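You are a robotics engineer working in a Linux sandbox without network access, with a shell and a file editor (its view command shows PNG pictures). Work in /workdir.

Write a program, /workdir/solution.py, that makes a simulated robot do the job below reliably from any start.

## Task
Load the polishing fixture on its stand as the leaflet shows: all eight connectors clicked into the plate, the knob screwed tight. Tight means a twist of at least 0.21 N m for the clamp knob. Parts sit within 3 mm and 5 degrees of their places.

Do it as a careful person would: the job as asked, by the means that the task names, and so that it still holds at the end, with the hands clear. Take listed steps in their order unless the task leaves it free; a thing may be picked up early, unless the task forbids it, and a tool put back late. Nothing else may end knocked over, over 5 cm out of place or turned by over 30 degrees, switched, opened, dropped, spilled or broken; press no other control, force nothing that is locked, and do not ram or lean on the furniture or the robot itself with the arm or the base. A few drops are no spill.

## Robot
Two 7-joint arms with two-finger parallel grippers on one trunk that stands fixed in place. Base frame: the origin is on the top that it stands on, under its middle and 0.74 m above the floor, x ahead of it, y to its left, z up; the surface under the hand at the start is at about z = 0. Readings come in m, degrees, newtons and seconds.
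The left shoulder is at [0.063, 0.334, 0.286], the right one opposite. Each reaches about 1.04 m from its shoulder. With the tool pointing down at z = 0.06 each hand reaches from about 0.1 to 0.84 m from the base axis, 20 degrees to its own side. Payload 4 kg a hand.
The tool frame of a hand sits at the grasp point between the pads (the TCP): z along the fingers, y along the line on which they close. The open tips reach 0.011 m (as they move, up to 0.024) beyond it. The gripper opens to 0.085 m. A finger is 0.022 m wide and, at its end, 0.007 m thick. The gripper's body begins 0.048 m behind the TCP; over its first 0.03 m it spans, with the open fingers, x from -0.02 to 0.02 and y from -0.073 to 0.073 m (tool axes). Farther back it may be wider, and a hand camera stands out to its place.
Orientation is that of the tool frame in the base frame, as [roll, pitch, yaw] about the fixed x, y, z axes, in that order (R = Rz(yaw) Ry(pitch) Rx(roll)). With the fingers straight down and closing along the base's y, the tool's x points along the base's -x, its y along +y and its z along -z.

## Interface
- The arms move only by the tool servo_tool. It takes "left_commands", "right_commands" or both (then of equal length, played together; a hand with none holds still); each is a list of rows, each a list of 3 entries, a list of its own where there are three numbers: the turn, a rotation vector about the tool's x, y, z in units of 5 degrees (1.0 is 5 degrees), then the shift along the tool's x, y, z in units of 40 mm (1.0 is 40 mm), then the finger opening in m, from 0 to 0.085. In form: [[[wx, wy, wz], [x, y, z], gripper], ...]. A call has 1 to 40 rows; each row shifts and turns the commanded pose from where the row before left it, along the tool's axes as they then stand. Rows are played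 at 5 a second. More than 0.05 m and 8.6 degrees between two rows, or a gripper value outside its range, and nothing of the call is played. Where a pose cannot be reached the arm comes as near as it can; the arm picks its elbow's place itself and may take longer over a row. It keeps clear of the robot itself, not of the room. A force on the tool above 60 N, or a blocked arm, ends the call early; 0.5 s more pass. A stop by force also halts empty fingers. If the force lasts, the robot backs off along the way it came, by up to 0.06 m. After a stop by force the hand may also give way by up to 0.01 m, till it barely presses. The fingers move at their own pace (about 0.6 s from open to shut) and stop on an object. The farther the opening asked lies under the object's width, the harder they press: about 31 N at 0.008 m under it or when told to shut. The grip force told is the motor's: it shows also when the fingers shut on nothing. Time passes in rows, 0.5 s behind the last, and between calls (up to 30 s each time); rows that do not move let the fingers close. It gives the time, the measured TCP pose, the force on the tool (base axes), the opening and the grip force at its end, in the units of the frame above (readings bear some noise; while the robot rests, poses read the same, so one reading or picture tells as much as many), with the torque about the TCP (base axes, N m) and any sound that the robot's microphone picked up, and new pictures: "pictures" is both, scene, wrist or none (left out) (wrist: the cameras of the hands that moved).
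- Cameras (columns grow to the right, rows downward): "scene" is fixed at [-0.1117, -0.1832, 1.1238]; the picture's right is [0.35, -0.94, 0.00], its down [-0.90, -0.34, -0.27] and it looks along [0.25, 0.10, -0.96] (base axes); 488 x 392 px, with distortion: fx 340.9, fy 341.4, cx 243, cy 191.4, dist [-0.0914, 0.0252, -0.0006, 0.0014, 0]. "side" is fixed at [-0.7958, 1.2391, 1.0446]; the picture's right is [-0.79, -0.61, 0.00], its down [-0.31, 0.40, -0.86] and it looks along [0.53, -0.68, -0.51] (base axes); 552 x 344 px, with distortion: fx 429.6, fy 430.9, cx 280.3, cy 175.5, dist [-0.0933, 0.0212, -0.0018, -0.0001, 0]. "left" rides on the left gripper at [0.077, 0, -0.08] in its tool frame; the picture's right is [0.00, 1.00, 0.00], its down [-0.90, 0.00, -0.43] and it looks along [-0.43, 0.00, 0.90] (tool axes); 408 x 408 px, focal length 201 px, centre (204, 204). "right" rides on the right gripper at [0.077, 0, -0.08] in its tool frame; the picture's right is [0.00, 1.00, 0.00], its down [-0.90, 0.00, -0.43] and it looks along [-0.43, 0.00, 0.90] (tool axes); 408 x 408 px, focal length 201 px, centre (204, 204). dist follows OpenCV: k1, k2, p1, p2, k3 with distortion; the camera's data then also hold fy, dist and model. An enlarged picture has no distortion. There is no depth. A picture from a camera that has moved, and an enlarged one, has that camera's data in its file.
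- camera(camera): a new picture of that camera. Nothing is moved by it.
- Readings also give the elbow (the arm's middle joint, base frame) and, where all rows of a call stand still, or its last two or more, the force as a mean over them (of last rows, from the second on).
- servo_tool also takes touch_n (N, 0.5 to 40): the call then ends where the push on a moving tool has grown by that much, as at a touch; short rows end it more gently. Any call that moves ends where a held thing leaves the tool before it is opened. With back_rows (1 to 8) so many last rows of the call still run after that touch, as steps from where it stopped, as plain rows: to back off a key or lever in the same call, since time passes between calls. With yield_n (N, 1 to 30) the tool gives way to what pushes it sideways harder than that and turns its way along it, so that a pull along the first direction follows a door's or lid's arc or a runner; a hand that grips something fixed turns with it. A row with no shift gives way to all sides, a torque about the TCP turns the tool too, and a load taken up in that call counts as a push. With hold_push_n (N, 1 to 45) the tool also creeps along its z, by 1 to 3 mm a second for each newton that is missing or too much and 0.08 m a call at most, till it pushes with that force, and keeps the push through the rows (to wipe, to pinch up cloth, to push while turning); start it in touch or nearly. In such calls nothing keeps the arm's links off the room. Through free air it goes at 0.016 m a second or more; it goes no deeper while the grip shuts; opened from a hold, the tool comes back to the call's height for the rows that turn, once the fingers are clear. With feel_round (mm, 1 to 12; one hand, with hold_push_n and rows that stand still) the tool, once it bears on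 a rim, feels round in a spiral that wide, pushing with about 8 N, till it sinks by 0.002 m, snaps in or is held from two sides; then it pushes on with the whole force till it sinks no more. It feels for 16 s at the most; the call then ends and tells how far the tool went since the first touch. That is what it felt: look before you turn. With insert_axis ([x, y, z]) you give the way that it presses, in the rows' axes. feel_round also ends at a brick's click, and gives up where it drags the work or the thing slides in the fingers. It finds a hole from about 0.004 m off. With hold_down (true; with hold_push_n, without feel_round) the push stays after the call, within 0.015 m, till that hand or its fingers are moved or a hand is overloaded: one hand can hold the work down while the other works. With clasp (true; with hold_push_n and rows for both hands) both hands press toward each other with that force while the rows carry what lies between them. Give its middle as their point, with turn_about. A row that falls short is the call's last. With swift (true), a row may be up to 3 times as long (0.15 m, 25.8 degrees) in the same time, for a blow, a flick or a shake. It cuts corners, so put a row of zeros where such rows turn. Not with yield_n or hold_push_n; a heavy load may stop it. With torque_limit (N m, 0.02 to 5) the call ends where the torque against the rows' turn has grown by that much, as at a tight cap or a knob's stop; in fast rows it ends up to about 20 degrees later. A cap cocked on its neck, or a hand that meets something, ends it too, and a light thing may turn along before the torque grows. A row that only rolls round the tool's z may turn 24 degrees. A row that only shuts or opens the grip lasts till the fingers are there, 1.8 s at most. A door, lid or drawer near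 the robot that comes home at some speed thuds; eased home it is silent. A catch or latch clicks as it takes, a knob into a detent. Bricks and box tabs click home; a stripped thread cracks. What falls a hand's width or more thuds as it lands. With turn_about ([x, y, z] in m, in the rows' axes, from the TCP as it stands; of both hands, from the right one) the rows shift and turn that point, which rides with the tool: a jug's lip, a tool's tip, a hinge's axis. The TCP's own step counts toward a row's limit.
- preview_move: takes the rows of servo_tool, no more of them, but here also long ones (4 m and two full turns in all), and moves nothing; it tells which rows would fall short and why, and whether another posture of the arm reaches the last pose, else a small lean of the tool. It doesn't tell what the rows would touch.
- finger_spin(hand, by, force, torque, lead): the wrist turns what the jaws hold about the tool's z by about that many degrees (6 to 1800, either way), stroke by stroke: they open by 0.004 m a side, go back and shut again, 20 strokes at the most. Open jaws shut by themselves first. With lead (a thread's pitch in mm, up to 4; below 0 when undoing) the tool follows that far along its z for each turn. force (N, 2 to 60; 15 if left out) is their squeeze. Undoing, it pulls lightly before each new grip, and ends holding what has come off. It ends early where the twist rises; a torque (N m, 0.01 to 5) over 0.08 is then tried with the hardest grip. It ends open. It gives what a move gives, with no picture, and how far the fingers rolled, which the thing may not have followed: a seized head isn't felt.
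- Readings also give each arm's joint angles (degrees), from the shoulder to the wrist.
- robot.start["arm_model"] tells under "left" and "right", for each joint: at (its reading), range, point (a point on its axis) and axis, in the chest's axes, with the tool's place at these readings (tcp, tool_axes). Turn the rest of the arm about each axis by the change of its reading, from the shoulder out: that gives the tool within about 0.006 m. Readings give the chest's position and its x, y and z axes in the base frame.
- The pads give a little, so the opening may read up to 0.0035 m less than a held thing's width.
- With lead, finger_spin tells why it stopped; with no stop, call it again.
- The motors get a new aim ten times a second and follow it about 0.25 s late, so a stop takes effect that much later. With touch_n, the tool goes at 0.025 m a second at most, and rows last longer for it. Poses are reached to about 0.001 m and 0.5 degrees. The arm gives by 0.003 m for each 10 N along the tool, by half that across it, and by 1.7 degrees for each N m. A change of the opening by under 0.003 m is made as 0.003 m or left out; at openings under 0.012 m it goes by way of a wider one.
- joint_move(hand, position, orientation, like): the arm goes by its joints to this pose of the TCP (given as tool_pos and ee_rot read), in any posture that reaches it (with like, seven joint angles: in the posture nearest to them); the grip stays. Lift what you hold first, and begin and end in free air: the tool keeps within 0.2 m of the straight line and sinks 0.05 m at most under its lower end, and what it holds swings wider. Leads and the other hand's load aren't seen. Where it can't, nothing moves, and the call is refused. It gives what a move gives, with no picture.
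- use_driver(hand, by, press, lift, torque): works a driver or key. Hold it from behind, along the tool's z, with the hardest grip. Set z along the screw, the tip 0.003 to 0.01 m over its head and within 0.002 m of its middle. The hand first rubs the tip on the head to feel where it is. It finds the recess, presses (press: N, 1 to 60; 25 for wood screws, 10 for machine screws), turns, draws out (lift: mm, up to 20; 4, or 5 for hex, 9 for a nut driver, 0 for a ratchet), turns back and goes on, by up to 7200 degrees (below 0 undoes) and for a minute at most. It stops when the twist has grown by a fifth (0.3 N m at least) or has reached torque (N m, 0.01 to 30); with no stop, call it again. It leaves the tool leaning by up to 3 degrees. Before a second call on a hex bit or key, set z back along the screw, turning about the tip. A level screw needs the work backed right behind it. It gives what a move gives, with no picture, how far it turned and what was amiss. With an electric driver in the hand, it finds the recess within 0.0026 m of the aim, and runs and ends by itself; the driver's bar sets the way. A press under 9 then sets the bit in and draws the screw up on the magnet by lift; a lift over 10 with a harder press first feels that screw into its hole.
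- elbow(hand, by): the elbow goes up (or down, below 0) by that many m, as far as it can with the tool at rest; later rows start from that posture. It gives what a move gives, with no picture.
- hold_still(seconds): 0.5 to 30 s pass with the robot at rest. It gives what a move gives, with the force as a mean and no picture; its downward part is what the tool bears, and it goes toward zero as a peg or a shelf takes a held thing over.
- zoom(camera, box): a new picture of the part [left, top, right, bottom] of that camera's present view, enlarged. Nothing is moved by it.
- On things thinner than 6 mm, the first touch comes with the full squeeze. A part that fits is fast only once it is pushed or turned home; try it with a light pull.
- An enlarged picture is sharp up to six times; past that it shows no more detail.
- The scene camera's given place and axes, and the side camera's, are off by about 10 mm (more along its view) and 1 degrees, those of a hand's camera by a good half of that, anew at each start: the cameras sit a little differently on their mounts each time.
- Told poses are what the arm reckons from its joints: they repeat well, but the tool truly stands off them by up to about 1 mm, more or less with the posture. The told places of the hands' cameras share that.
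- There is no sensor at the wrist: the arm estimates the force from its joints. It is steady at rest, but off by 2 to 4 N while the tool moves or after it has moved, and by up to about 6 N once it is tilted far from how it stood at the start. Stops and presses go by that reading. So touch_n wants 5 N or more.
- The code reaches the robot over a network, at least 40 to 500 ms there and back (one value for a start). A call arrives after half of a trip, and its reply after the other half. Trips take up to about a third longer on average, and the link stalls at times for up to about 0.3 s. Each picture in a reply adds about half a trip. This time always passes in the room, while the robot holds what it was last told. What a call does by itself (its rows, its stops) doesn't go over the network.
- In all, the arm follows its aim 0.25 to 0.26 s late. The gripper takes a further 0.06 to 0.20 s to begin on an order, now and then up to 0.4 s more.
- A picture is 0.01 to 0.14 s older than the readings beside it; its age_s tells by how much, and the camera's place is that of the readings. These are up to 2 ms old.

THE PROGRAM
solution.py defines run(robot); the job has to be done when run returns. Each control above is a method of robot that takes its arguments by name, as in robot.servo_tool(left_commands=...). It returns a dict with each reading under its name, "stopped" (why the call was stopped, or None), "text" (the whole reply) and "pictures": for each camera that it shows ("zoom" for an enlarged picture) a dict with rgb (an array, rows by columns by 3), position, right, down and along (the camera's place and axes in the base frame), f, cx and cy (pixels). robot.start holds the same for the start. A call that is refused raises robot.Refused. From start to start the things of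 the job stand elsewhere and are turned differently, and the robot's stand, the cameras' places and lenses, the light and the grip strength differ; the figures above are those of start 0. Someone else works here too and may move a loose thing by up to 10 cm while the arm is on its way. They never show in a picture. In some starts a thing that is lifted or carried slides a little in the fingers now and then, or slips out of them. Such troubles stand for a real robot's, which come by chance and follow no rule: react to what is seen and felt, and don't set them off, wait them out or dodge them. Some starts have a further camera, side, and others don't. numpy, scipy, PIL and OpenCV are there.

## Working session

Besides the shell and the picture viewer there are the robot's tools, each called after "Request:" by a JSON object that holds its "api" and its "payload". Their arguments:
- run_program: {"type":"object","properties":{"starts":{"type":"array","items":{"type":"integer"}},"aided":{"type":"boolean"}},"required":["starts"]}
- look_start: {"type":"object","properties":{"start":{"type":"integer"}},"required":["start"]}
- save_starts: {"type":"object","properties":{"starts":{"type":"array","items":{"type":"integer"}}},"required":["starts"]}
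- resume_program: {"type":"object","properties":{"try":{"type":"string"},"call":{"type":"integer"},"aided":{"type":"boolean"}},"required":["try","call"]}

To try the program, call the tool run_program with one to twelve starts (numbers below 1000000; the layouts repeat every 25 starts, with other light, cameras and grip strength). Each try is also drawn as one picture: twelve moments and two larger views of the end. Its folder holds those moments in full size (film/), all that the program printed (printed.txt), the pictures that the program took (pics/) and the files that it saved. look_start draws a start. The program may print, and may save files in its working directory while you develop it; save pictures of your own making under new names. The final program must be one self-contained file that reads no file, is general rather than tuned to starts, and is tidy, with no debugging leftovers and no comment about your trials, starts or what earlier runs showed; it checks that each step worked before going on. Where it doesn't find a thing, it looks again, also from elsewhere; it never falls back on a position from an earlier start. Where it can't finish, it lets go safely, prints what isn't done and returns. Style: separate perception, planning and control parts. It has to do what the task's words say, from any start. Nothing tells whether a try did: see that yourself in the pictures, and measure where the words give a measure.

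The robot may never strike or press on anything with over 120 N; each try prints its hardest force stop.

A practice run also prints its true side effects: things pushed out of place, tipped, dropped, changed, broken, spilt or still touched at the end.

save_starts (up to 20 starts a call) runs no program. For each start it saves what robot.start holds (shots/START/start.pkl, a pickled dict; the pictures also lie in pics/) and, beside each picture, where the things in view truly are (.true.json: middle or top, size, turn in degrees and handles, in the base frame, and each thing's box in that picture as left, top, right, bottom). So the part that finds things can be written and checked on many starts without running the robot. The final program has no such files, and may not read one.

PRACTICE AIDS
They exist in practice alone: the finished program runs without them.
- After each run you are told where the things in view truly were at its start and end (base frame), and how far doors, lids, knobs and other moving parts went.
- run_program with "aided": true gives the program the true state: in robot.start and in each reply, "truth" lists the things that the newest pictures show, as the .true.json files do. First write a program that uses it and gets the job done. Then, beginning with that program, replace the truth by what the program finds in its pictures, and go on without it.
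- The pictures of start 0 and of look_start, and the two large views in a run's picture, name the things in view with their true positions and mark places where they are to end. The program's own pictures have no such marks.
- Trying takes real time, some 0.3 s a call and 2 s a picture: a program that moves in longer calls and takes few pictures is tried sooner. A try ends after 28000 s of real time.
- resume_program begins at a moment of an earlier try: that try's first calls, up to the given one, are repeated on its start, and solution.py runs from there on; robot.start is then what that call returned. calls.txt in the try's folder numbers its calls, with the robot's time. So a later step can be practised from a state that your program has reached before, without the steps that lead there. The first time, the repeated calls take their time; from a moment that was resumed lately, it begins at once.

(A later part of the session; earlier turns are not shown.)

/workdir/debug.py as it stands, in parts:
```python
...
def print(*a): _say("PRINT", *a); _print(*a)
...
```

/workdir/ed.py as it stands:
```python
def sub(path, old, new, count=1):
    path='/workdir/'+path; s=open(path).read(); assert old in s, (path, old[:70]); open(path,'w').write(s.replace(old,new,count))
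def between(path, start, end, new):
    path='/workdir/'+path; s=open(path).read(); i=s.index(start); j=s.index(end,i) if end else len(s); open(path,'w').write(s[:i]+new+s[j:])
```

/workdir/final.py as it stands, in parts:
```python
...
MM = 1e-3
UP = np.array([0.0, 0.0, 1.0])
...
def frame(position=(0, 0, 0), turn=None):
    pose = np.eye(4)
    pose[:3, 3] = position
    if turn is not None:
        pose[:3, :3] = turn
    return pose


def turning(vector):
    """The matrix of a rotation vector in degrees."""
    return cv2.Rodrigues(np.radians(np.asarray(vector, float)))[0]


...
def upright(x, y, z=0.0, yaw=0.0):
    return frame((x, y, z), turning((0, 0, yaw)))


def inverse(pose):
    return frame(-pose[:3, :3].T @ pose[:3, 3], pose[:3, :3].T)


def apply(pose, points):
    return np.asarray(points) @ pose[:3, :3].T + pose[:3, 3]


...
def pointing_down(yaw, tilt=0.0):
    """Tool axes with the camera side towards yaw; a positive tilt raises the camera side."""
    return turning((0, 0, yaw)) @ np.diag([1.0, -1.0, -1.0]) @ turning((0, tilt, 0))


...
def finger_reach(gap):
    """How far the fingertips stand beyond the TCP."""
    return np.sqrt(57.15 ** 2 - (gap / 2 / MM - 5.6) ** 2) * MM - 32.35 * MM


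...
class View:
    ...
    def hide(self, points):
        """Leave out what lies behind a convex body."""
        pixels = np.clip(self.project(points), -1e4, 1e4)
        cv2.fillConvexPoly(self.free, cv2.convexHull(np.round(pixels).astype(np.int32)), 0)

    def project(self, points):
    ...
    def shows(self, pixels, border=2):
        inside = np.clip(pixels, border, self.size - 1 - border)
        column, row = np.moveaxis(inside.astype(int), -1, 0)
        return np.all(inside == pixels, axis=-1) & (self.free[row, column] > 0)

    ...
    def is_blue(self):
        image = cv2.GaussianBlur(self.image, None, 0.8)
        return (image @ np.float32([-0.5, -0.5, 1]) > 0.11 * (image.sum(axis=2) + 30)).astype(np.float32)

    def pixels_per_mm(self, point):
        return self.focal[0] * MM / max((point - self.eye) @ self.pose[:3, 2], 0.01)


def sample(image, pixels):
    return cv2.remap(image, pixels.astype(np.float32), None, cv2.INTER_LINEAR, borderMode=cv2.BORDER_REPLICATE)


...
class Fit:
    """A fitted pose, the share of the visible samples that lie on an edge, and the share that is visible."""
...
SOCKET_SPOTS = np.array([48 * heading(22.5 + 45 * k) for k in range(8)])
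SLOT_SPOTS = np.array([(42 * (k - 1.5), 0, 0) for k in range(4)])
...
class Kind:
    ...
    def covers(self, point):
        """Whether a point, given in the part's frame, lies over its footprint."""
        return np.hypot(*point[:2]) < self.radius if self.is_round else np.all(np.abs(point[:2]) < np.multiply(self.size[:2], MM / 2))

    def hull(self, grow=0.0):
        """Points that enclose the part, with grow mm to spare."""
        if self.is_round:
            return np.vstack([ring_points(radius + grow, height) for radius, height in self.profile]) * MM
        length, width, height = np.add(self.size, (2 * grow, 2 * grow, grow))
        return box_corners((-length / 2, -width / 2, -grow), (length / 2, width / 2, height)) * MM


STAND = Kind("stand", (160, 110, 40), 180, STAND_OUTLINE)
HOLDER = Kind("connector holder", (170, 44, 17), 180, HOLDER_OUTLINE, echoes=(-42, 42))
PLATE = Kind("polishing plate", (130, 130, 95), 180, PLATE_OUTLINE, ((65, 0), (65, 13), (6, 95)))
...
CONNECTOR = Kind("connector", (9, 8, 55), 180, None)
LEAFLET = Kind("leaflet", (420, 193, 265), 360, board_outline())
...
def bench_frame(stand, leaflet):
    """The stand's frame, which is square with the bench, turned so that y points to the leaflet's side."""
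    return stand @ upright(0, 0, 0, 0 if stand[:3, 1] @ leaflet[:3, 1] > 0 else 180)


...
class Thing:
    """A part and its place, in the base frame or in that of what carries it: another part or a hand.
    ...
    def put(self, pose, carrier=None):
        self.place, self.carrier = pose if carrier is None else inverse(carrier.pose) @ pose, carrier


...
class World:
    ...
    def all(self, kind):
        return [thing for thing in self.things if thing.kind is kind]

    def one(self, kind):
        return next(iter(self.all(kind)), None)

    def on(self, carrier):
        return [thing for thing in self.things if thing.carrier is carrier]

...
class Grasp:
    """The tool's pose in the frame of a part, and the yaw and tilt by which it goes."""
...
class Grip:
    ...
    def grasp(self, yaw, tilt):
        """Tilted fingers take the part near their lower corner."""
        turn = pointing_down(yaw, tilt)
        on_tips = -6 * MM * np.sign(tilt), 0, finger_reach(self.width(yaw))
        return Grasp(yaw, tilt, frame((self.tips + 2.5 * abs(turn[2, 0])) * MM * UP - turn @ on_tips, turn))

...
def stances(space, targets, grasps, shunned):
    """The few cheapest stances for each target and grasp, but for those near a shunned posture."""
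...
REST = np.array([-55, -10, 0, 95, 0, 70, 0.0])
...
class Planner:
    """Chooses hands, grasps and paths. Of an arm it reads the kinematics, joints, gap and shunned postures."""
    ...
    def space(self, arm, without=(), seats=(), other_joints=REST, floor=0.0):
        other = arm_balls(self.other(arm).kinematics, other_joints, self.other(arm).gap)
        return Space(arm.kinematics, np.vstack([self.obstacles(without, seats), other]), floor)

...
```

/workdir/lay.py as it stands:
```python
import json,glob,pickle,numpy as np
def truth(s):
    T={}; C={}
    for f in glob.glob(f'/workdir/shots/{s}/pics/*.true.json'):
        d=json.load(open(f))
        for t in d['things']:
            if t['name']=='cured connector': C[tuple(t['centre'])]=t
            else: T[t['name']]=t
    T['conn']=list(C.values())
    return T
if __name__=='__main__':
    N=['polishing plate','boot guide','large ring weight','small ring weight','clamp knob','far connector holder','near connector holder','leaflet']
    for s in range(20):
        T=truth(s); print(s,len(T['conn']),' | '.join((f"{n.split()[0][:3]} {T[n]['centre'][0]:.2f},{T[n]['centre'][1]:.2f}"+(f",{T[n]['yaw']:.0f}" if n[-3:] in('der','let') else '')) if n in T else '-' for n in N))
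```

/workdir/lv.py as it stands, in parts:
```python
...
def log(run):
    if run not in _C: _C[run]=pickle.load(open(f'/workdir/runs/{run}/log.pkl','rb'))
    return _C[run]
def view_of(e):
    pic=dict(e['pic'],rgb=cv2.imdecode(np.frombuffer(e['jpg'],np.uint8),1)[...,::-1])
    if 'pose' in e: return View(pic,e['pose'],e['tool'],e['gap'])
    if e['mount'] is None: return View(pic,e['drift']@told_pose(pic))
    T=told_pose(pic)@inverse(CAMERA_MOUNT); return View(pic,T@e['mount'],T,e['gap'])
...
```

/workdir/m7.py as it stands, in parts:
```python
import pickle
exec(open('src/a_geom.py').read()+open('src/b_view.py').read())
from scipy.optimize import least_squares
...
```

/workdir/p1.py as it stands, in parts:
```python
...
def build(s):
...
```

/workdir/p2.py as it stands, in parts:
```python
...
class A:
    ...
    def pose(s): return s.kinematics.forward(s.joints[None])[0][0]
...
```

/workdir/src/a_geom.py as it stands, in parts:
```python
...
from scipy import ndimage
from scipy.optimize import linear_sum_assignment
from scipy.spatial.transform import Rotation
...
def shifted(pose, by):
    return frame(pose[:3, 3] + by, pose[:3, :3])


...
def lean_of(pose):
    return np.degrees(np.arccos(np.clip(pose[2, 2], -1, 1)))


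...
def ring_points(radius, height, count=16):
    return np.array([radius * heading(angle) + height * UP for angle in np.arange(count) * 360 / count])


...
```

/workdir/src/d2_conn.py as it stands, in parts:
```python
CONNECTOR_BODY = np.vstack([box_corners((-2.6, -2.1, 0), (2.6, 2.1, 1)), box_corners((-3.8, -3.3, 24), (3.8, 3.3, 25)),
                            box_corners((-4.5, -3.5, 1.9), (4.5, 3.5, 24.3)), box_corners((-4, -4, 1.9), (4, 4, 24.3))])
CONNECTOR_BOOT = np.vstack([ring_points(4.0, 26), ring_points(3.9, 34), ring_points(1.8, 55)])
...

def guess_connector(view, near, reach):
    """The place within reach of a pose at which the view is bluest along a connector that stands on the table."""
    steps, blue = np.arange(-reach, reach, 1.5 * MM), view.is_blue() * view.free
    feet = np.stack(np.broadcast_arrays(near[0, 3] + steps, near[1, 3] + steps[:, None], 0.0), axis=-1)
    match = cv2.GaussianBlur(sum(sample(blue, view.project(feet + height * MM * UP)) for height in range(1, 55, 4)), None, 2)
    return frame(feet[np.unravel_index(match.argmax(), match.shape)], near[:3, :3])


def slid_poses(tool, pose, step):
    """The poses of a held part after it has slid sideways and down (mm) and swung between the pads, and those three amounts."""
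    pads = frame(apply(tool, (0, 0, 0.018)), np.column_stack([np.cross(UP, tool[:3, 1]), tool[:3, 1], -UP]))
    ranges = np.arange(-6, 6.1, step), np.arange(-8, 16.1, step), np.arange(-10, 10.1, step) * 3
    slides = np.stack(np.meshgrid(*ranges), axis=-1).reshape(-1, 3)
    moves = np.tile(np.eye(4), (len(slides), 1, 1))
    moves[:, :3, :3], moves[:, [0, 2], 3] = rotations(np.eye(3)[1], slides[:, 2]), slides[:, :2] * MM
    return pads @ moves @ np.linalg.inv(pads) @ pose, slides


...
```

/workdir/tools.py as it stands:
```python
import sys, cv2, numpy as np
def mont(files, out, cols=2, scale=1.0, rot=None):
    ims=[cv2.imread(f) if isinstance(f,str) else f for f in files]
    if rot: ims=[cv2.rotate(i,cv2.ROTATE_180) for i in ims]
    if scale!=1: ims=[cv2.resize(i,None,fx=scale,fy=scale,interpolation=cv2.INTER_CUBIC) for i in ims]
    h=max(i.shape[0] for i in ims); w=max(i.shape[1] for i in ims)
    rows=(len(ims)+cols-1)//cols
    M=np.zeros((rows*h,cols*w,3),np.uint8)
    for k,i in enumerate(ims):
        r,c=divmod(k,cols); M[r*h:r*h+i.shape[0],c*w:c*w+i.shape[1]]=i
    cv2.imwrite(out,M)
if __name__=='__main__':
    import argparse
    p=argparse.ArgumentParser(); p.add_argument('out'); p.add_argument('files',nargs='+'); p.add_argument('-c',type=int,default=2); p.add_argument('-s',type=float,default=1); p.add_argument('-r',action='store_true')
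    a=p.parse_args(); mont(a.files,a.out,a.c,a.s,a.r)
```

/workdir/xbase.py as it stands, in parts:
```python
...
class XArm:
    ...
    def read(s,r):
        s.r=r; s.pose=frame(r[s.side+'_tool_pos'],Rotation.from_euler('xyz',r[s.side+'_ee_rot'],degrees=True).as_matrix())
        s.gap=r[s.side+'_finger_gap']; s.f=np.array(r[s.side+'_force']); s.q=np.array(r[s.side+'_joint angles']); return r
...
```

View /workdir/v/a.png

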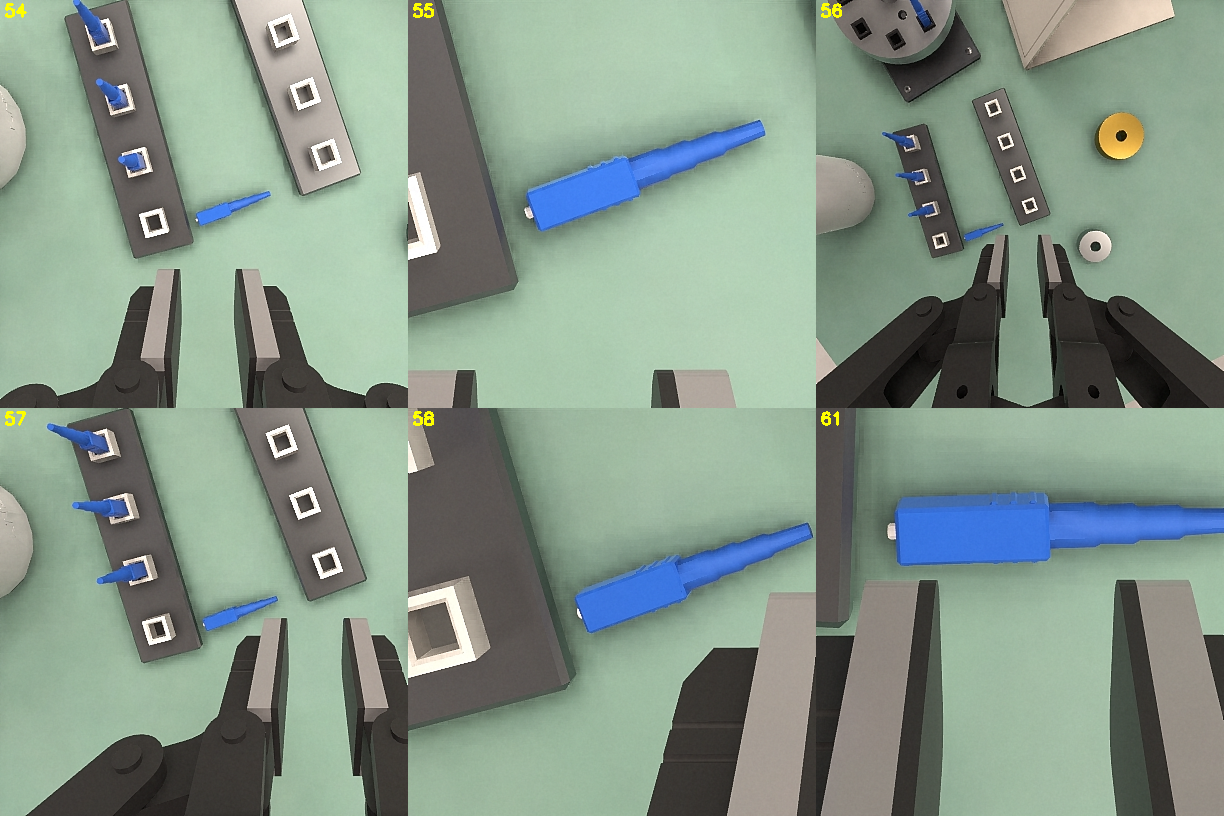

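```bash
cd /workdir && grep -H "STAGE" runs/0*/debug.txt | cut -c1-130; python3 p2.py "range(20)" 2>&1 | cut -c1-200 | tail -22
```

```text
runs/016_start2/debug.txt:[223 t359] PLACE connector right y180 t0 c0 [ 316.   -140.16    0.  ] STAGE
runs/016_start2/debug.txt:[225 t362] PLACE connector right y0 t0 c2 [ 148.32 -131.59    0.  ] STAGE
runs/024_start10/debug.txt:[236 t303] PLACE connector right y270 t-30 c0 [ 250.23 -257.87    0.  ] STAGE
runs/024_start14/debug.txt:[220 t282] PLACE connector right y0 t0 c1 [206.06 -82.02   0.  ] STAGE
runs/024_start14/debug.txt:[266 t357] PLACE connector right y90 t0 c1 [ 372.15 -188.49    0.  ] STAGE
runs/024_start5/debug.txt:[214 t333] PLACE connector right y90 t-30 c0 [229.94 -41.59   0.  ] STAGE
runs/024_start5/debug.txt:[261 t413] PLACE connector right y270 t-30 c0 [235.58 -44.45   0.  ] STAGE
runs/024_start9/debug.txt:[315 t500] PLACE clamp knob left y315 t-15 c1 [256.59 159.73   0.  ] STAGE
runs/027_start25/debug.txt:[51 t62] PLACE boot guide left y210 t15 c3 [198.51 451.01   0.  ] STAGE
runs/027_start25/debug.txt:[93 t119] PLACE boot guide left y210 t15 c3 [198.43 451.24   0.  ] STAGE
runs/027_start25/debug.txt:[133 t177] PLACE polishing plate left y150 t15 c2 [222.77 238.43   0.  ] STAGE
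runs/027_start25/debug.txt:[173 t237] PLACE small ring weight left y210 t15 c1 [  12.24 -188.33    0.  ] STAGE
runs/027_start25/debug.txt:[177 t246] PLACE small ring weight left y60 t0 c4 [  12.24 -188.33    0.  ] STAGE
runs/027_start25/debug.txt:[184 t254] PLACE small ring weight left y75 t0 c1 [ 110.15 -149.52    0.  ] STAGE
runs/027_start25/debug.txt:[204 t279] PLACE small ring weight left y210 t15 c1 [  12.24 -188.33    0.  ] STAGE
runs/027_start26/debug.txt:[55 t65] PLACE boot guide right y60 t30 c0 [324.37 430.25   0.  ] STAGE
runs/027_start26/debug.txt:[70 t82] PLACE boot guide right y60 t30 c0 [324.37 430.25   0.  ] STAGE
runs/027_start26/debug.txt:[86 t99] PLACE boot guide right y45 t30 c0 [324.37 430.25   0.  ] STAGE
runs/027_start26/debug.txt:[129 t161] PLACE small ring weight right y315 t0 c2 [ 315.03 -250.31    0.  ] STAGE
runs/027_start26/debug.txt:[174 t229] PLACE small ring weight left y195 t0 c0 [ 316.01 -251.1     0.  ] STAGE
runs/027_start26/debug.txt:[188 t249] PLACE small ring weight left y0 t0 c0 [ 316.01 -251.1     0.  ] STAGE
runs/027_start26/debug.txt:[231 t308] PLACE boot guide left y270 t0 c1 [324.56 429.45   0.  ] STAGE
runs/027_start28/debug.txt:[31 t43] PLACE boot guide right y270 t0 c2 [ 553.37 -421.86    0.  ] STAGE
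runs/027_start36/debug.txt:[47 t52] PLACE polishing plate left y75 t15 c2 [184.09 194.99   0.  ] STAGE
runs/027_start36/debug.txt:[91 t122] PLACE boot guide right y60 t15 c1 [232.31 401.32   0.  ] STAGE
runs/027_start36/debug.txt:[137 t204] PLACE small ring weight left y0 t0 c1 [  50.35 -129.23    0.  ] STAGE
runs/027_start36/debug.txt:[179 t259] PLACE boot guide left y165 t15 c5 [232.58 401.48   0.  ] STAGE
runs/029_start27/debug.txt:[230 t303] PLACE connector right y90 t15 c1 [207.08 -83.15   0.  ] STAGE
runs/029_start32/debug.txt:[204 t286] PLACE connector right y270 t-30 c0 [170.42 -58.71   0.  ] STAGE
runs/029_start32/debug.txt:[248 t352] PLACE connector left y90 t-30 c0 [236.06 -44.81   0.  ] STAGE
runs/029_start32/debug.txt:[365 t522] PLACE clamp knob right y0 t-15 c0 [294.93  18.66   0.  ] STAGE
runs/029_start34/debug.txt:[367 t655] PLACE clamp knob left y255 t-15 c0 [114.77 -78.96   0.  ] STAGE
runs/029_start39/debug.txt:[227 t336] PLACE connector right y180 t0 c1 [206.68 -81.47   0.  ] STAGE
runs/029_start39/debug.txt:[273 t432] PLACE connector right y270 t0 c1 [ 372.32 -186.97    0.  ] STAGE
runs/029_start41/debug.txt:[209 t315] PLACE connector right y180 t-15 c0 [290.94 -42.36   0.  ] STAGE
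runs/029_start41/debug.txt:[257 t394] PLACE connector right y270 t-30 c0 [  70.26 -102.65    0.  ] STAGE
== 0 [ 0.25 -0.  ] travel 117 cpu 7 stage/switch/tilted [0, 4, 6] helps
== 1 [ 0.26 -0.  ] travel 115 cpu 7 stage/switch/tilted [0, 3, 4] helps
== 2 [ 0.25 -0.24] travel 168 cpu 9 stage/switch/tilted [1, 6, 7] helps
== 3 [ 0.26 -0.  ] travel 101 cpu 6 stage/switch/tilted [0, 3, 5] helps
== 4 [0.21 0.05] travel 130 cpu 7 stage/switch/tilted [0, 3, 6] helps
== 5 [ 0.25 -0.2 ] travel 197 cpu 10 stage/switch/tilted [2, 8, 8] helps
== 6 [0.25 0.  ] travel 110 cpu 6 stage/switch/tilted [0, 4, 4] helps
== 7 [ 0.25 -0.2 ] travel 191 cpu 14 stage/switch/tilted [3, 8, 6] helps
== 8 [0.21 0.05] travel 119 cpu 6 stage/switch/tilted [0, 2, 4] helps
== 9 [ 0.25 -0.  ] travel 145 cpu 10 stage/switch/tilted [1, 4, 4] helps
== 10 [ 0.25 -0.1 ] travel 135 cpu 6 stage/switch/tilted [0, 5, 4] helps
== 11 [ 0.25 -0.  ] travel 103 cpu 6 stage/switch/tilted [0, 2, 4] helps
== 12 [ 0.25 -0.  ] travel 100 cpu 6 stage/switch/tilted [0, 2, 3] helps
== 13 [0.2 0.1] travel 105 cpu 6 stage/switch/tilted [0, 3, 1] helps
== 14 [ 0.25 -0.24] travel 159 cpu 10 stage/switch/tilted [2, 8, 3] helps
== 15 [0.25 0.  ] travel 128 cpu 6 stage/switch/tilted [0, 4, 6] helps
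== 16 [ 0.25 -0.2 ] travel 162 cpu 9 stage/switch/tilted [2, 8, 7] helps
== 17 [0.2  0.05] travel 105 cpu 5 stage/switch/tilted [0, 2, 4] helps
== 18 [ 0.25 -0.1 ] travel 123 cpu 5 stage/switch/tilted [0, 3, 6] helps
== 19 [ 0.25 -0.  ] travel 113 cpu 6 stage/switch/tilted [0, 3, 5] helps
```

```bash
cd /workdir && cat p1.py p2.py dev.py; ls runs/029_start30; sed -n 145,156p runs/029_start30/calls.txt | cut -c1-120; cat shots/5/pics/*scene*.true.json | head -60 | tr -d '\n ' | cut -c1-900
```

```text
from dev import *
from lay import truth
load('a','b','c','d','e','f','g'); G=globals()
F=pickle.load(open('found.pkl','rb'))
def build(s):
    st=pickle.load(open(f'shots/{s}/start.pkl','rb')); T=truth(s); W=World(); f=F[s]
    for n,t in T.items():
        for k in (HOLDER,PLATE,GUIDE,LARGE_RING,SMALL_RING,KNOB):
            if n.endswith(k.name): W.things.append(Thing(k,upright(*t['centre'][:2],0,t['yaw'])))
    for n,p,sc in f['found']:
        if n=='stand' and not W.one(STAND): W.things.append(Thing(STAND,upright(*p[:2,3],0,yaw_of(p))))
        if n!='stand' and len(W.all(HOLDER))<2 and apart(p,W.one(HOLDER).pose)>.04: W.things.append(Thing(HOLDER,upright(*p[:2,3],0,yaw_of(p))))
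    if len(W.all(HOLDER))<2:
        H=W.one(HOLDER); c=np.array([t['centre'] for t in T['conn'] if abs(apply(inverse(H.pose),t['centre'])[1])>.02])
        W.things.append(Thing(HOLDER,upright(*c.mean(0)[:2],0,np.degrees(np.arctan2(*np.linalg.svd(c[:,:2]-c[:,:2].mean(0))[2][0][::-1])))))
    for H in W.all(HOLDER):
        for sp in SLOT_SPOTS: W.things.append(Thing(CONNECTOR,frame((sp+8*UP)*MM),H))
    W.things.append(Thing(LEAFLET,upright(*f['leaflet'][:2,3],0,yaw_of(f['leaflet'])))); W.mat=f['corners']; W.partition=find_partition(W.mat,bench_frame(W.one(STAND).pose,W.one(LEAFLET).pose),W.one(LEAFLET).pose)
    chest=frame(st['chest position'],np.transpose(st['chest axes']))
    K={sd:Kinematics(st['arm_model'][sd],chest) for sd in('left','right')}
    return st,W,K
if __name__=='__main__':
    for s in range(20):
        st,W,K=build(s); S=W.one(STAND); L=W.one(LEAFLET)
        print(s,None if S is None else (S.pose[:2,3],round(yaw_of(S.pose))),round(yaw_of(L.pose)),None if S is None else apply(inverse(L.pose),S.pose[:3,3]),np.array(st['left_joint angles']).round(),np.array(st['right_joint angles']).round())
    print(K['left'].limits.T,K['left'].axes,K['right'].axes)
    for sd in K:
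        print(K[sd].forward(np.array([[0,-10,0,95,0,70,0],[60,-10,0,95,0,70,0.]]))[0][:,:3,3])
    print({k.name:len(v) for k,v in BODIES.items()},len(PARTITION),len(MAST))
from p1 import *
class A:
    def __init__(s,side,k,q): s.side,s.kinematics,s.joints,s.gap,s.shunned=side,k,np.array(q),.085,[]
    @property
    def pose(s): return s.kinematics.forward(s.joints[None])[0][0]
def at_bottom(arm,stance):
    q=arm.kinematics.postures((stance.target.pose@stance.grasp.pose)[None])[0]
    return q[np.nanargmin(np.abs(q-stance.joints).max(axis=1))]
def sim(s,verbose=True):
    st,W,K=build(s); arms=[A(sd,K[sd],st[sd+'_joint angles']) for sd in K]; P=Planner(W,arms); busy=None; line=''; T=0; t00=time.time()
    S,PL=W.one(STAND),W.one(PLATE); out=[]; n=[0,0,0]; helps=[]
    def go(arm,q):
        nonlocal T
        t0=time.time(); p=P.path(arm,q)
        if p is None: arm.joints=q; return 'NOPATH'
        d=sum(travel_time(a,b)+.7 for a,b in zip([arm.joints]+p,p)); T+=d; arm.joints=q
        return f"{len(p)}:{d:.0f}"+(f"({time.time()-t0:.0f}s)" if time.time()-t0>1 else '')
    def move(things,seats):
        nonlocal busy
        while seats:
            t0=time.time(); t=P.next_transfer(things,seats,busy); dt=time.time()-t0
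            if not t: out.append(f"{things[0].kind.name[:5]} NONE"); th=things.pop(); g=seats.pop(); th.put(g.pose,g.carrier); continue
            arm=t.arm; th=t.pick.target; r=''; seat=t.place.target; o=P.other(arm)
            if arm is not busy:
                r='park '+go(o,REST.copy())+' '; busy=arm; n[1]+=1
            arm.gap=GRIPS[th.kind].opening(); r+=go(arm,t.pick.joints); th.place,th.carrier=inverse(t.pick.grasp.pose),arm; arm.gap=GRIPS[th.kind].width(0)
            r+=' '+go(arm,t.place.joints); n[2]+=t.pick.grasp.tilt!=0
            th.put(seat.pose,seat.carrier)
            if seat in seats: seats.remove(seat); things.remove(th)
            else: r+=f' STAGE {seat.pose[:2,3]}'; n[0]+=1
            out.append(f"{th.kind.name[:5]} {arm.side[0]} y{t.pick.grasp.yaw} t{t.pick.grasp.tilt} c{t.pick.cost:.0f}+{t.place.cost:.0f}={t.cost:.0f} [{dt:.1f}s] {r}")
    move([PL],[Thing(PLATE,upright(0,0,.03),S)])
    B=inverse(bench_frame(S.pose,W.one(LEAFLET).pose)); far=lambda t:-(B@t.pose)[1,3]
    socks=sorted([Thing(CONNECTOR,frame((sp+3*UP)*MM),PL) for sp in SOCKET_SPOTS],key=far)
    for H,gs in zip(sorted(W.all(HOLDER),key=far),(socks[:4],socks[4:])): move(W.on(H),gs)
    for k,z in((GUIDE,28),(LARGE_RING,56.5),(SMALL_RING,70.5),(KNOB,92)): move([W.one(k)],[Thing(k,upright(0,0,z*MM),PL)])
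    print('==',s,S.pose[:2,3],'travel',round(T),'cpu',round(time.time()-t00),'stage/switch/tilted',n,'helps',*helps,*['\n  '+o for o in out if verbose or 'NOP' in o or 'NONE' in o],flush=True)
if __name__=='__main__':
    for s in eval(sys.argv[1]): sim(s,len(sys.argv)>2)
import pickle,glob,time,sys,os
import numpy as np,cv2
from tools import mont
np.set_printoptions(precision=2,suppress=True,linewidth=170)
def load(*names):
    g=sys._getframe(1).f_globals
    for n in names:
        f=glob.glob(f'/workdir/src/{n}_*.py')[0]; exec(compile(open(f).read(),f,'exec'),g)
def draw(g,view,outline,pose,w=2,scale=1.0,im=None):
    im=cv2.resize(np.clip(view.image[...,::-1],0,255).astype(np.uint8),None,fx=scale,fy=scale,interpolation=cv2.INTER_CUBIC) if im is None else im
    i,n,f,ok=g['find_edges'](view,outline,pose,w); p=view.project(g['apply'](pose,outline.points[i]))
    good=ok&(np.abs(np.sum((p-f)*n,1))<.8)
    for a,o in zip(p,good): cv2.circle(im,tuple(np.round(((a+.5)*scale-.5)*16).astype(int)),16,(0,255,0) if o else (0,0,255),-1,cv2.LINE_AA,4)
    return im
def fitdims(g,views,make,pose,p,free,windows=(6,4,3,2,2)):
    from scipy.optimize import least_squares
    p=dict(p); d=np.zeros(3+3*len(views))
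    def at(d,k): return g['frame'](pose[:3,3]+np.array([d[0],d[1],0])*1e-3+d[3+3*k:6+3*k]*1e-3,g['turning']((0,0,d[2]))@pose[:3,:3])
    for w in windows:
        E=[g['find_edges'](v,make(p),at(d,k),w) for k,v in enumerate(views)]
        def res(x):
            o=make(dict(p,**dict(zip(free,x)))); dd=x[len(free):]
            return np.concatenate([np.sum((v.project(g['apply'](at(dd,k),o.points[i]))-f)*n,1)[ok] for k,(v,(i,n,f,ok)) in enumerate(zip(views,E))]+[dd[3:]/.15])
        r=least_squares(res,np.concatenate([[p[k] for k in free],d]),loss='cauchy',f_scale=max(.3,w/6),max_nfev=8)
        p.update(zip(free,r.x)); d=r.x[len(free):]
    print({k:round(float(p[k]),2) for k in free},d[:3],'med',round(np.median(np.abs(r.fun)),2))
    return p,[at(d,k) for k in range(len(views))]
calls.txt
debug.txt
film
film.png
log.pkl
pics
printed.txt
solution.py
145 188.9 s servo_tool
146 189.0 s zoom
147 191.9 s servo_tool
148 193.1 s servo_tool
149 195.1 s servo_tool
150 196.8 s joint_move
151 198.2 s servo_tool
152 199.5 s joint_move
153 199.6 s camera
154 199.8 s zoom
155 200.0 s zoom
156 201.9 s joint_move
{"time_s":0.0,"things":[{"name":"polishingplate","centre":[0.138,-0.019,0.047],"size":[0.13,0.13,0.095],"yaw":-171.0,"tilt":0,"foot_top_z":[0.0,0.095],"box":[168,219,227,277]},{"name":"bootguide","centre":[0.16,0.175,0.015],"size":[0.124,0.124,0.029],"yaw":-107.0,"tilt":0,"foot_top_z":[0.0,0.029],"box":[91,258,147,315]},{"name":"largeringweight","centre":[0.41,-0.45,0.007],"size":[0.056,0.056,0.014],"yaw":6.0,"tilt":0,"foot_top_z":[0.0,0.014],"box":[277,54,300,76]},{"name":"smallringweight","centre":[0.317,-0.557,0.007],"size":[0.042,0.042,0.014],"yaw":171.0,"tilt":0,"foot_top_z":[0.0,0.014]},{"name":"curedconnector","centre":[0.181,-0.329,0.036],"size":[0.009,0.008,0.055],"yaw":-105.0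,"tilt":0,"foot_top_z":[0.008,0.063],"box":[299,153,304,163]},{"name":"curedconnector","centre":[0.17,-0.369,0.036],"size":[0.009,0.008,0.055],"yaw":-105.0,"tilt":0,"foot_top_z":[0.008,0.063],"box":[316,147
```

```bash
cd /workdir && cat > p4.py <<'EOF'
from p2 import *
import collections
rng=np.random.default_rng(1)
def fallen_grasp(tilt):
    turn=pointing_down(180*(tilt>0),tilt)
    tip=np.array([1+11*abs(turn[0,0]),0,3+11*abs(turn[2,0])])*MM
    return Grasp(0,tilt,frame(tip-turn[:,2]*finger_reach(8*MM),turn))
tot=collections.Counter()
for s in range(20):
    st,W,K=build(s); arms=[A(sd,K[sd],REST) for sd in K]; P=Planner(W,arms); S,PL=W.one(STAND),W.one(PLATE)
    PL.put(S.pose@upright(0,0,.03),S)
    B=inverse(bench_frame(S.pose,W.one(LEAFLET).pose)); far=lambda t:-(B@t.pose)[1,3]
    socks=sorted([Thing(CONNECTOR,frame((sp+3*UP)*MM),PL) for sp in SOCKET_SPOTS],key=far)
    cons=[c for H in sorted(W.all(HOLDER),key=far) for c in W.on(H)]
    out=''
    for c,so in zip(cons,socks):
        a,b=c.pose[:2,3].copy(),so.pose[:2,3]
        for rep in range(2):
            for _ in range(200):
                p=a+rng.random()*(b-a)+rng.normal(0,.04,2); pose=upright(*p,.004,rng.random()*360)@frame(turn=turning((0,-90,0)))
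                pts=apply(pose,[(0,y*MM,z*MM) for z in (0,14,28,42,55) for y in(-4.5,4.5)])
                if not any(t.kind.covers(apply(inverse(t.pose),q)) for t in W.things if t.kind is not CONNECTOR for q in pts) and np.hypot(*p)>.1 and min(np.hypot(p[0]-.063,p[1]+y) for y in(.334,-.334))>.1: break
            c.put(pose); res=[]
            for tilts in ((-35,52,62),(90,-90,75,-75,-55,105,-105,120,-120)):
                found=[(x.cost,arm.side[0],x.grasp.tilt) for arm in arms for x in stances(P.space(arm,[c]),[c],[fallen_grasp(t) for t in tilts],[])]
                res.append(min(found,default=None))
            k='R' if res[0] else 'm' if res[1] else 'X'; tot[k]+=1; out+=k
            if res[0]: tot[res[0][2]]+=1
            elif res[1]: tot[res[1][2]]+=1
        c.put(so.pose,PL)
    print(s,out,flush=True)
print(tot)
EOF
python3 p4.py; grep -h -A12 "PICK connector" runs/029_*/debug.txt runs/024_*/debug.txt | grep "PICK conn\|g[6-9]\.[0-9]" | awk '/PICK/{y=$6; n=0; next} n==0{match($0,/ g[0-9.]+/); print y, substr($0,RSTART+2,RLENGTH-2); n=1}' | sed 's/y0\|y180/A/;s/y90\|y270/B/' | sort | uniq -c | tr '\n' ';'
```

```text
0 mmmXmmXRXRmRmmXX
1 mRmRmRmmmRmmmXRm
2 XmRmRRXRXXXmmXmR
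3 mmXmRRRmXRmmmRmR
4 mmRmRRRXXmXXRmXX
5 mXmRmRmmmXXmXXRR
6 mmmmmRRRXmmXRmmm
7 XmmmmmmmXmmmmRRX
8 RmRXRmmXmRRRmmmm
9 mmmmmXRmRXRRRmmX
10 XmmmmmRRRmRRRmmX
11 XmRmXmmmmmmmmRRR
12 mmmRRmmRXRRRRmXm
13 mmmXRmmRmmXRXRRX
14 RXmXmmRRXRmRXmRR
15 XmRmmRmRXRRmmRRm
16 mmmRmmmmXXRXmRmR
17 mXmRRmmXXmmmXmXR
18 mRmmmRRRmmmXmmRR
19 mXmXmRXXRmmXmRRX
Counter({'m': 156, 'R': 98, 'X': 66, 62: 45, -75: 37, -105: 34, 52: 34, -120: 25, -90: 21, -35: 19, 105: 10, 75: 9, 90: 9, 120: 8, -55: 3})
     34 A 7.9;     37 A 8.0;     12 A 8.1;     12 A 8.2;     11 B 8.6;     16 B 8.7;     43 B 8.8;     14 B 8.9;     12 B 9.0;      2 B 9.2;      1 B 9.4;
```

```bash
cd /workdir && rm -rf old/src_029 && cp -r src old/src_029 && cat > t.py <<'EOF'
from ed import *
sub("src/a_geom.py", "from scipy.optimize import linear_sum_assignment", "from scipy.optimize import least_squares, linear_sum_assignment")
between("src/d2_conn.py", "def guess_connector(", "def slid_poses(", '''def bluest_spot(view, near, reach):
    """The point of the table, within reach of a pose, that looks bluest in the view."""
    steps = np.arange(-reach, reach, 1.5 * MM)
    points = np.stack(np.broadcast_arrays(near[0, 3] + steps, near[1, 3] + steps[:, None], 0.0), axis=-1)
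    pixels = view.project(points)
    blue = cv2.GaussianBlur(sample(view.is_blue(), pixels) * view.shows(pixels), None, 6)
    return points[np.unravel_index(blue.argmax(), blue.shape)]


def fit_silhouette(views, near):
    """Fit a connector that lies anyhow near a point to how far the blue in each view reaches in every direction."""
    bearings, corners = ring_points(1.0, 0, 24)[:, :2].T, np.vstack([CONNECTOR_BODY[8:], CONNECTOR_BOOT]) * MM
    blues = [np.argwhere(ndimage.binary_opening(view.is_blue() * view.free, iterations=2))[:, ::-1] for view in views]
    if min(map(len, blues)) < 100:
        return Fit(frame(near), 0.0, 0.0)
    reaches = [np.max(pixels @ bearings, axis=0) + 0.5 for pixels in blues]

    def posed(values):
        return upright(*near + values[:3] * MM, values[3]) @ frame(turn=turning((0, -values[4], 0))) @ frame(-20 * MM * UP)

    def compare(values):
        """By how many mm the connector would reach too far, and where that can be seen."""
        misses, shown = [], []
        for view, reach in zip(views, reaches):
            pixels = view.project(apply(posed(values), corners))
            misses += [(np.max(pixels @ bearings, axis=0) - reach) / view.pixels_per_mm(near)]
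            shown += [view.shows(pixels[np.argmax(pixels @ bearings, axis=0)])]
        return np.concatenate(misses), np.concatenate(shown)

    def weighed(values):
        misses, shown = compare(values)
        return misses * np.where(shown | (misses < 0), 1, 0.05)

    fits = []
    for yaw, lean in [(0, 0), (45, 0), *itertools.product(range(0, 360, 60), [90])]:
        values = np.array([0, 0, 10, yaw, lean])
        for scale in (5, 0.4):
            values = least_squares(weighed, values, loss="cauchy", f_scale=scale, max_nfev=30).x
        misses, shown = compare(values)
        fits.append(Fit(posed(values), np.mean(shown / (1 + (misses / 0.8) ** 4)), shown.mean()))
    best = max(fits, key=lambda fit: fit.score)
    return replace(best, pose=shifted(best.pose, max(-apply(best.pose, corners)[:, 2].min(), 0) * UP))


''')
EOF
python3 t.py; cat > m40.py <<'EOF'
from lv import *
L=log('029_start30')
import re
txt=open('runs/029_start30/debug.txt').read()
W=[e for e in L if e['n']>52 and e['pic']['f']<205 and e['cam']!='scene']
print(len(W),[e['n'] for e in W][:30])
H=upright(.1646,-.3895,0,74.9); S=upright(.2555,-.2,.03,-92)
others=[H@frame((s+8*UP)*MM) for s in SLOT_SPOTS[1:]]+[S@frame((s+3*UP)*MM) for s in SOCKET_SPOTS]
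def prep(e):
    v=view_of(e)
    for o in others: v.hide(apply(o,CONNECTOR.hull(4)))
    return v
near=upright(.177,-.47)
for e in W[:8]: print(e['n'],bluest_spot(prep(e),near,.18)/MM)
Z=[e for e in L if e['n']>52 and e['pic']['f']>600 and e['cam']!='scene']
print([(e['n'],round(e['pic']['f'])) for e in Z][:20])
for a,b in zip(Z[:14],Z[1:]):
    va,vb=prep(a),prep(b); t=time.time(); f=fit_silhouette([va,vb],np.array([.19,-.467,0]))
    print(a['n'],b['n'],'base',round(np.linalg.norm(va.eye-vb.eye)/MM),apply(f.pose,(0,0,.0275))/MM,'lean',round(lean_of(f.pose),1),'dir',round(np.degrees(np.arctan2(f.pose[1,2],f.pose[0,2])),1),round(f.score,2),round(f.seen,2),round(time.time()-t,2))
EOF
python3 m40.py
```

```text
104 [53, 56, 59, 62, 65, 68, 71, 74, 77, 80, 83, 86, 89, 92, 95, 98, 101, 104, 108, 109, 110, 113, 114, 117, 118, 119, 122, 124, 127, 130]
53 [ 189. -467.    0.]
56 [ 189.  -468.5    0. ]
59 [ 190.5 -468.5    0. ]
62 [ 189. -467.    0.]
65 [ 187.5 -467.     0. ]
68 [ 189. -467.    0.]
71 [ 187.5 -467.     0. ]
74 [ 193.5 -468.5    0. ]
[(55, 1208), (58, 1208), (60, 1208), (61, 1208), (64, 1208), (67, 1208), (69, 1208), (70, 1208), (73, 1208), (75, 1208), (76, 1208), (78, 1208), (79, 1208), (82, 1208), (85, 1208), (87, 1208), (88, 1208), (90, 1208), (91, 1208), (93, 1208)]
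55 58 base 80 [ 199.29 -468.86    4.48] lean 90.4 dir -9.9 0.97 1.0 0.24
58 60 base 75 [ 199.32 -468.97    4.42] lean 91.4 dir -10.2 0.98 1.0 0.22
60 61 base 91 [ 199.25 -468.64    5.43] lean 87.9 dir -9.6 0.63 0.65 0.27
61 64 base 87 [ 199.26 -468.66    5.31] lean 88.2 dir -10.0 0.63 0.65 0.29
64 67 base 81 [ 199.36 -468.98    4.49] lean 90.2 dir -9.9 0.85 0.88 0.24
67 69 base 92 [ 199.35 -469.04    4.44] lean 91.0 dir -10.0 0.85 0.88 0.22
69 70 base 92 [ 199.29 -468.82    5.28] lean 88.3 dir -9.6 0.65 0.67 0.31
70 73 base 187 [ 198.99 -469.48    4.94] lean 89.0 dir -10.3 0.63 0.67 0.33
73 75 base 86 [ 199.19 -469.37    7.44] lean 95.5 dir -10.4 0.52 0.52 0.31
75 76 base 92 [ 193.25 -466.2    22.89] lean 38.2 dir 162.1 0.25 0.31 0.25
76 78 base 87 [ 199.75 -468.68    5.57] lean 92.3 dir -10.2 0.51 0.52 0.26
78 79 base 92 [ 199.6  -468.57    5.49] lean 87.8 dir -9.8 0.65 0.67 0.28
79 82 base 90 [ 199.34 -468.43    5.43] lean 87.9 dir -9.7 0.66 0.67 0.2
82 85 base 81 [ 199.66 -468.63    4.48] lean 90.3 dir -9.9 0.98 1.0 0.27
```

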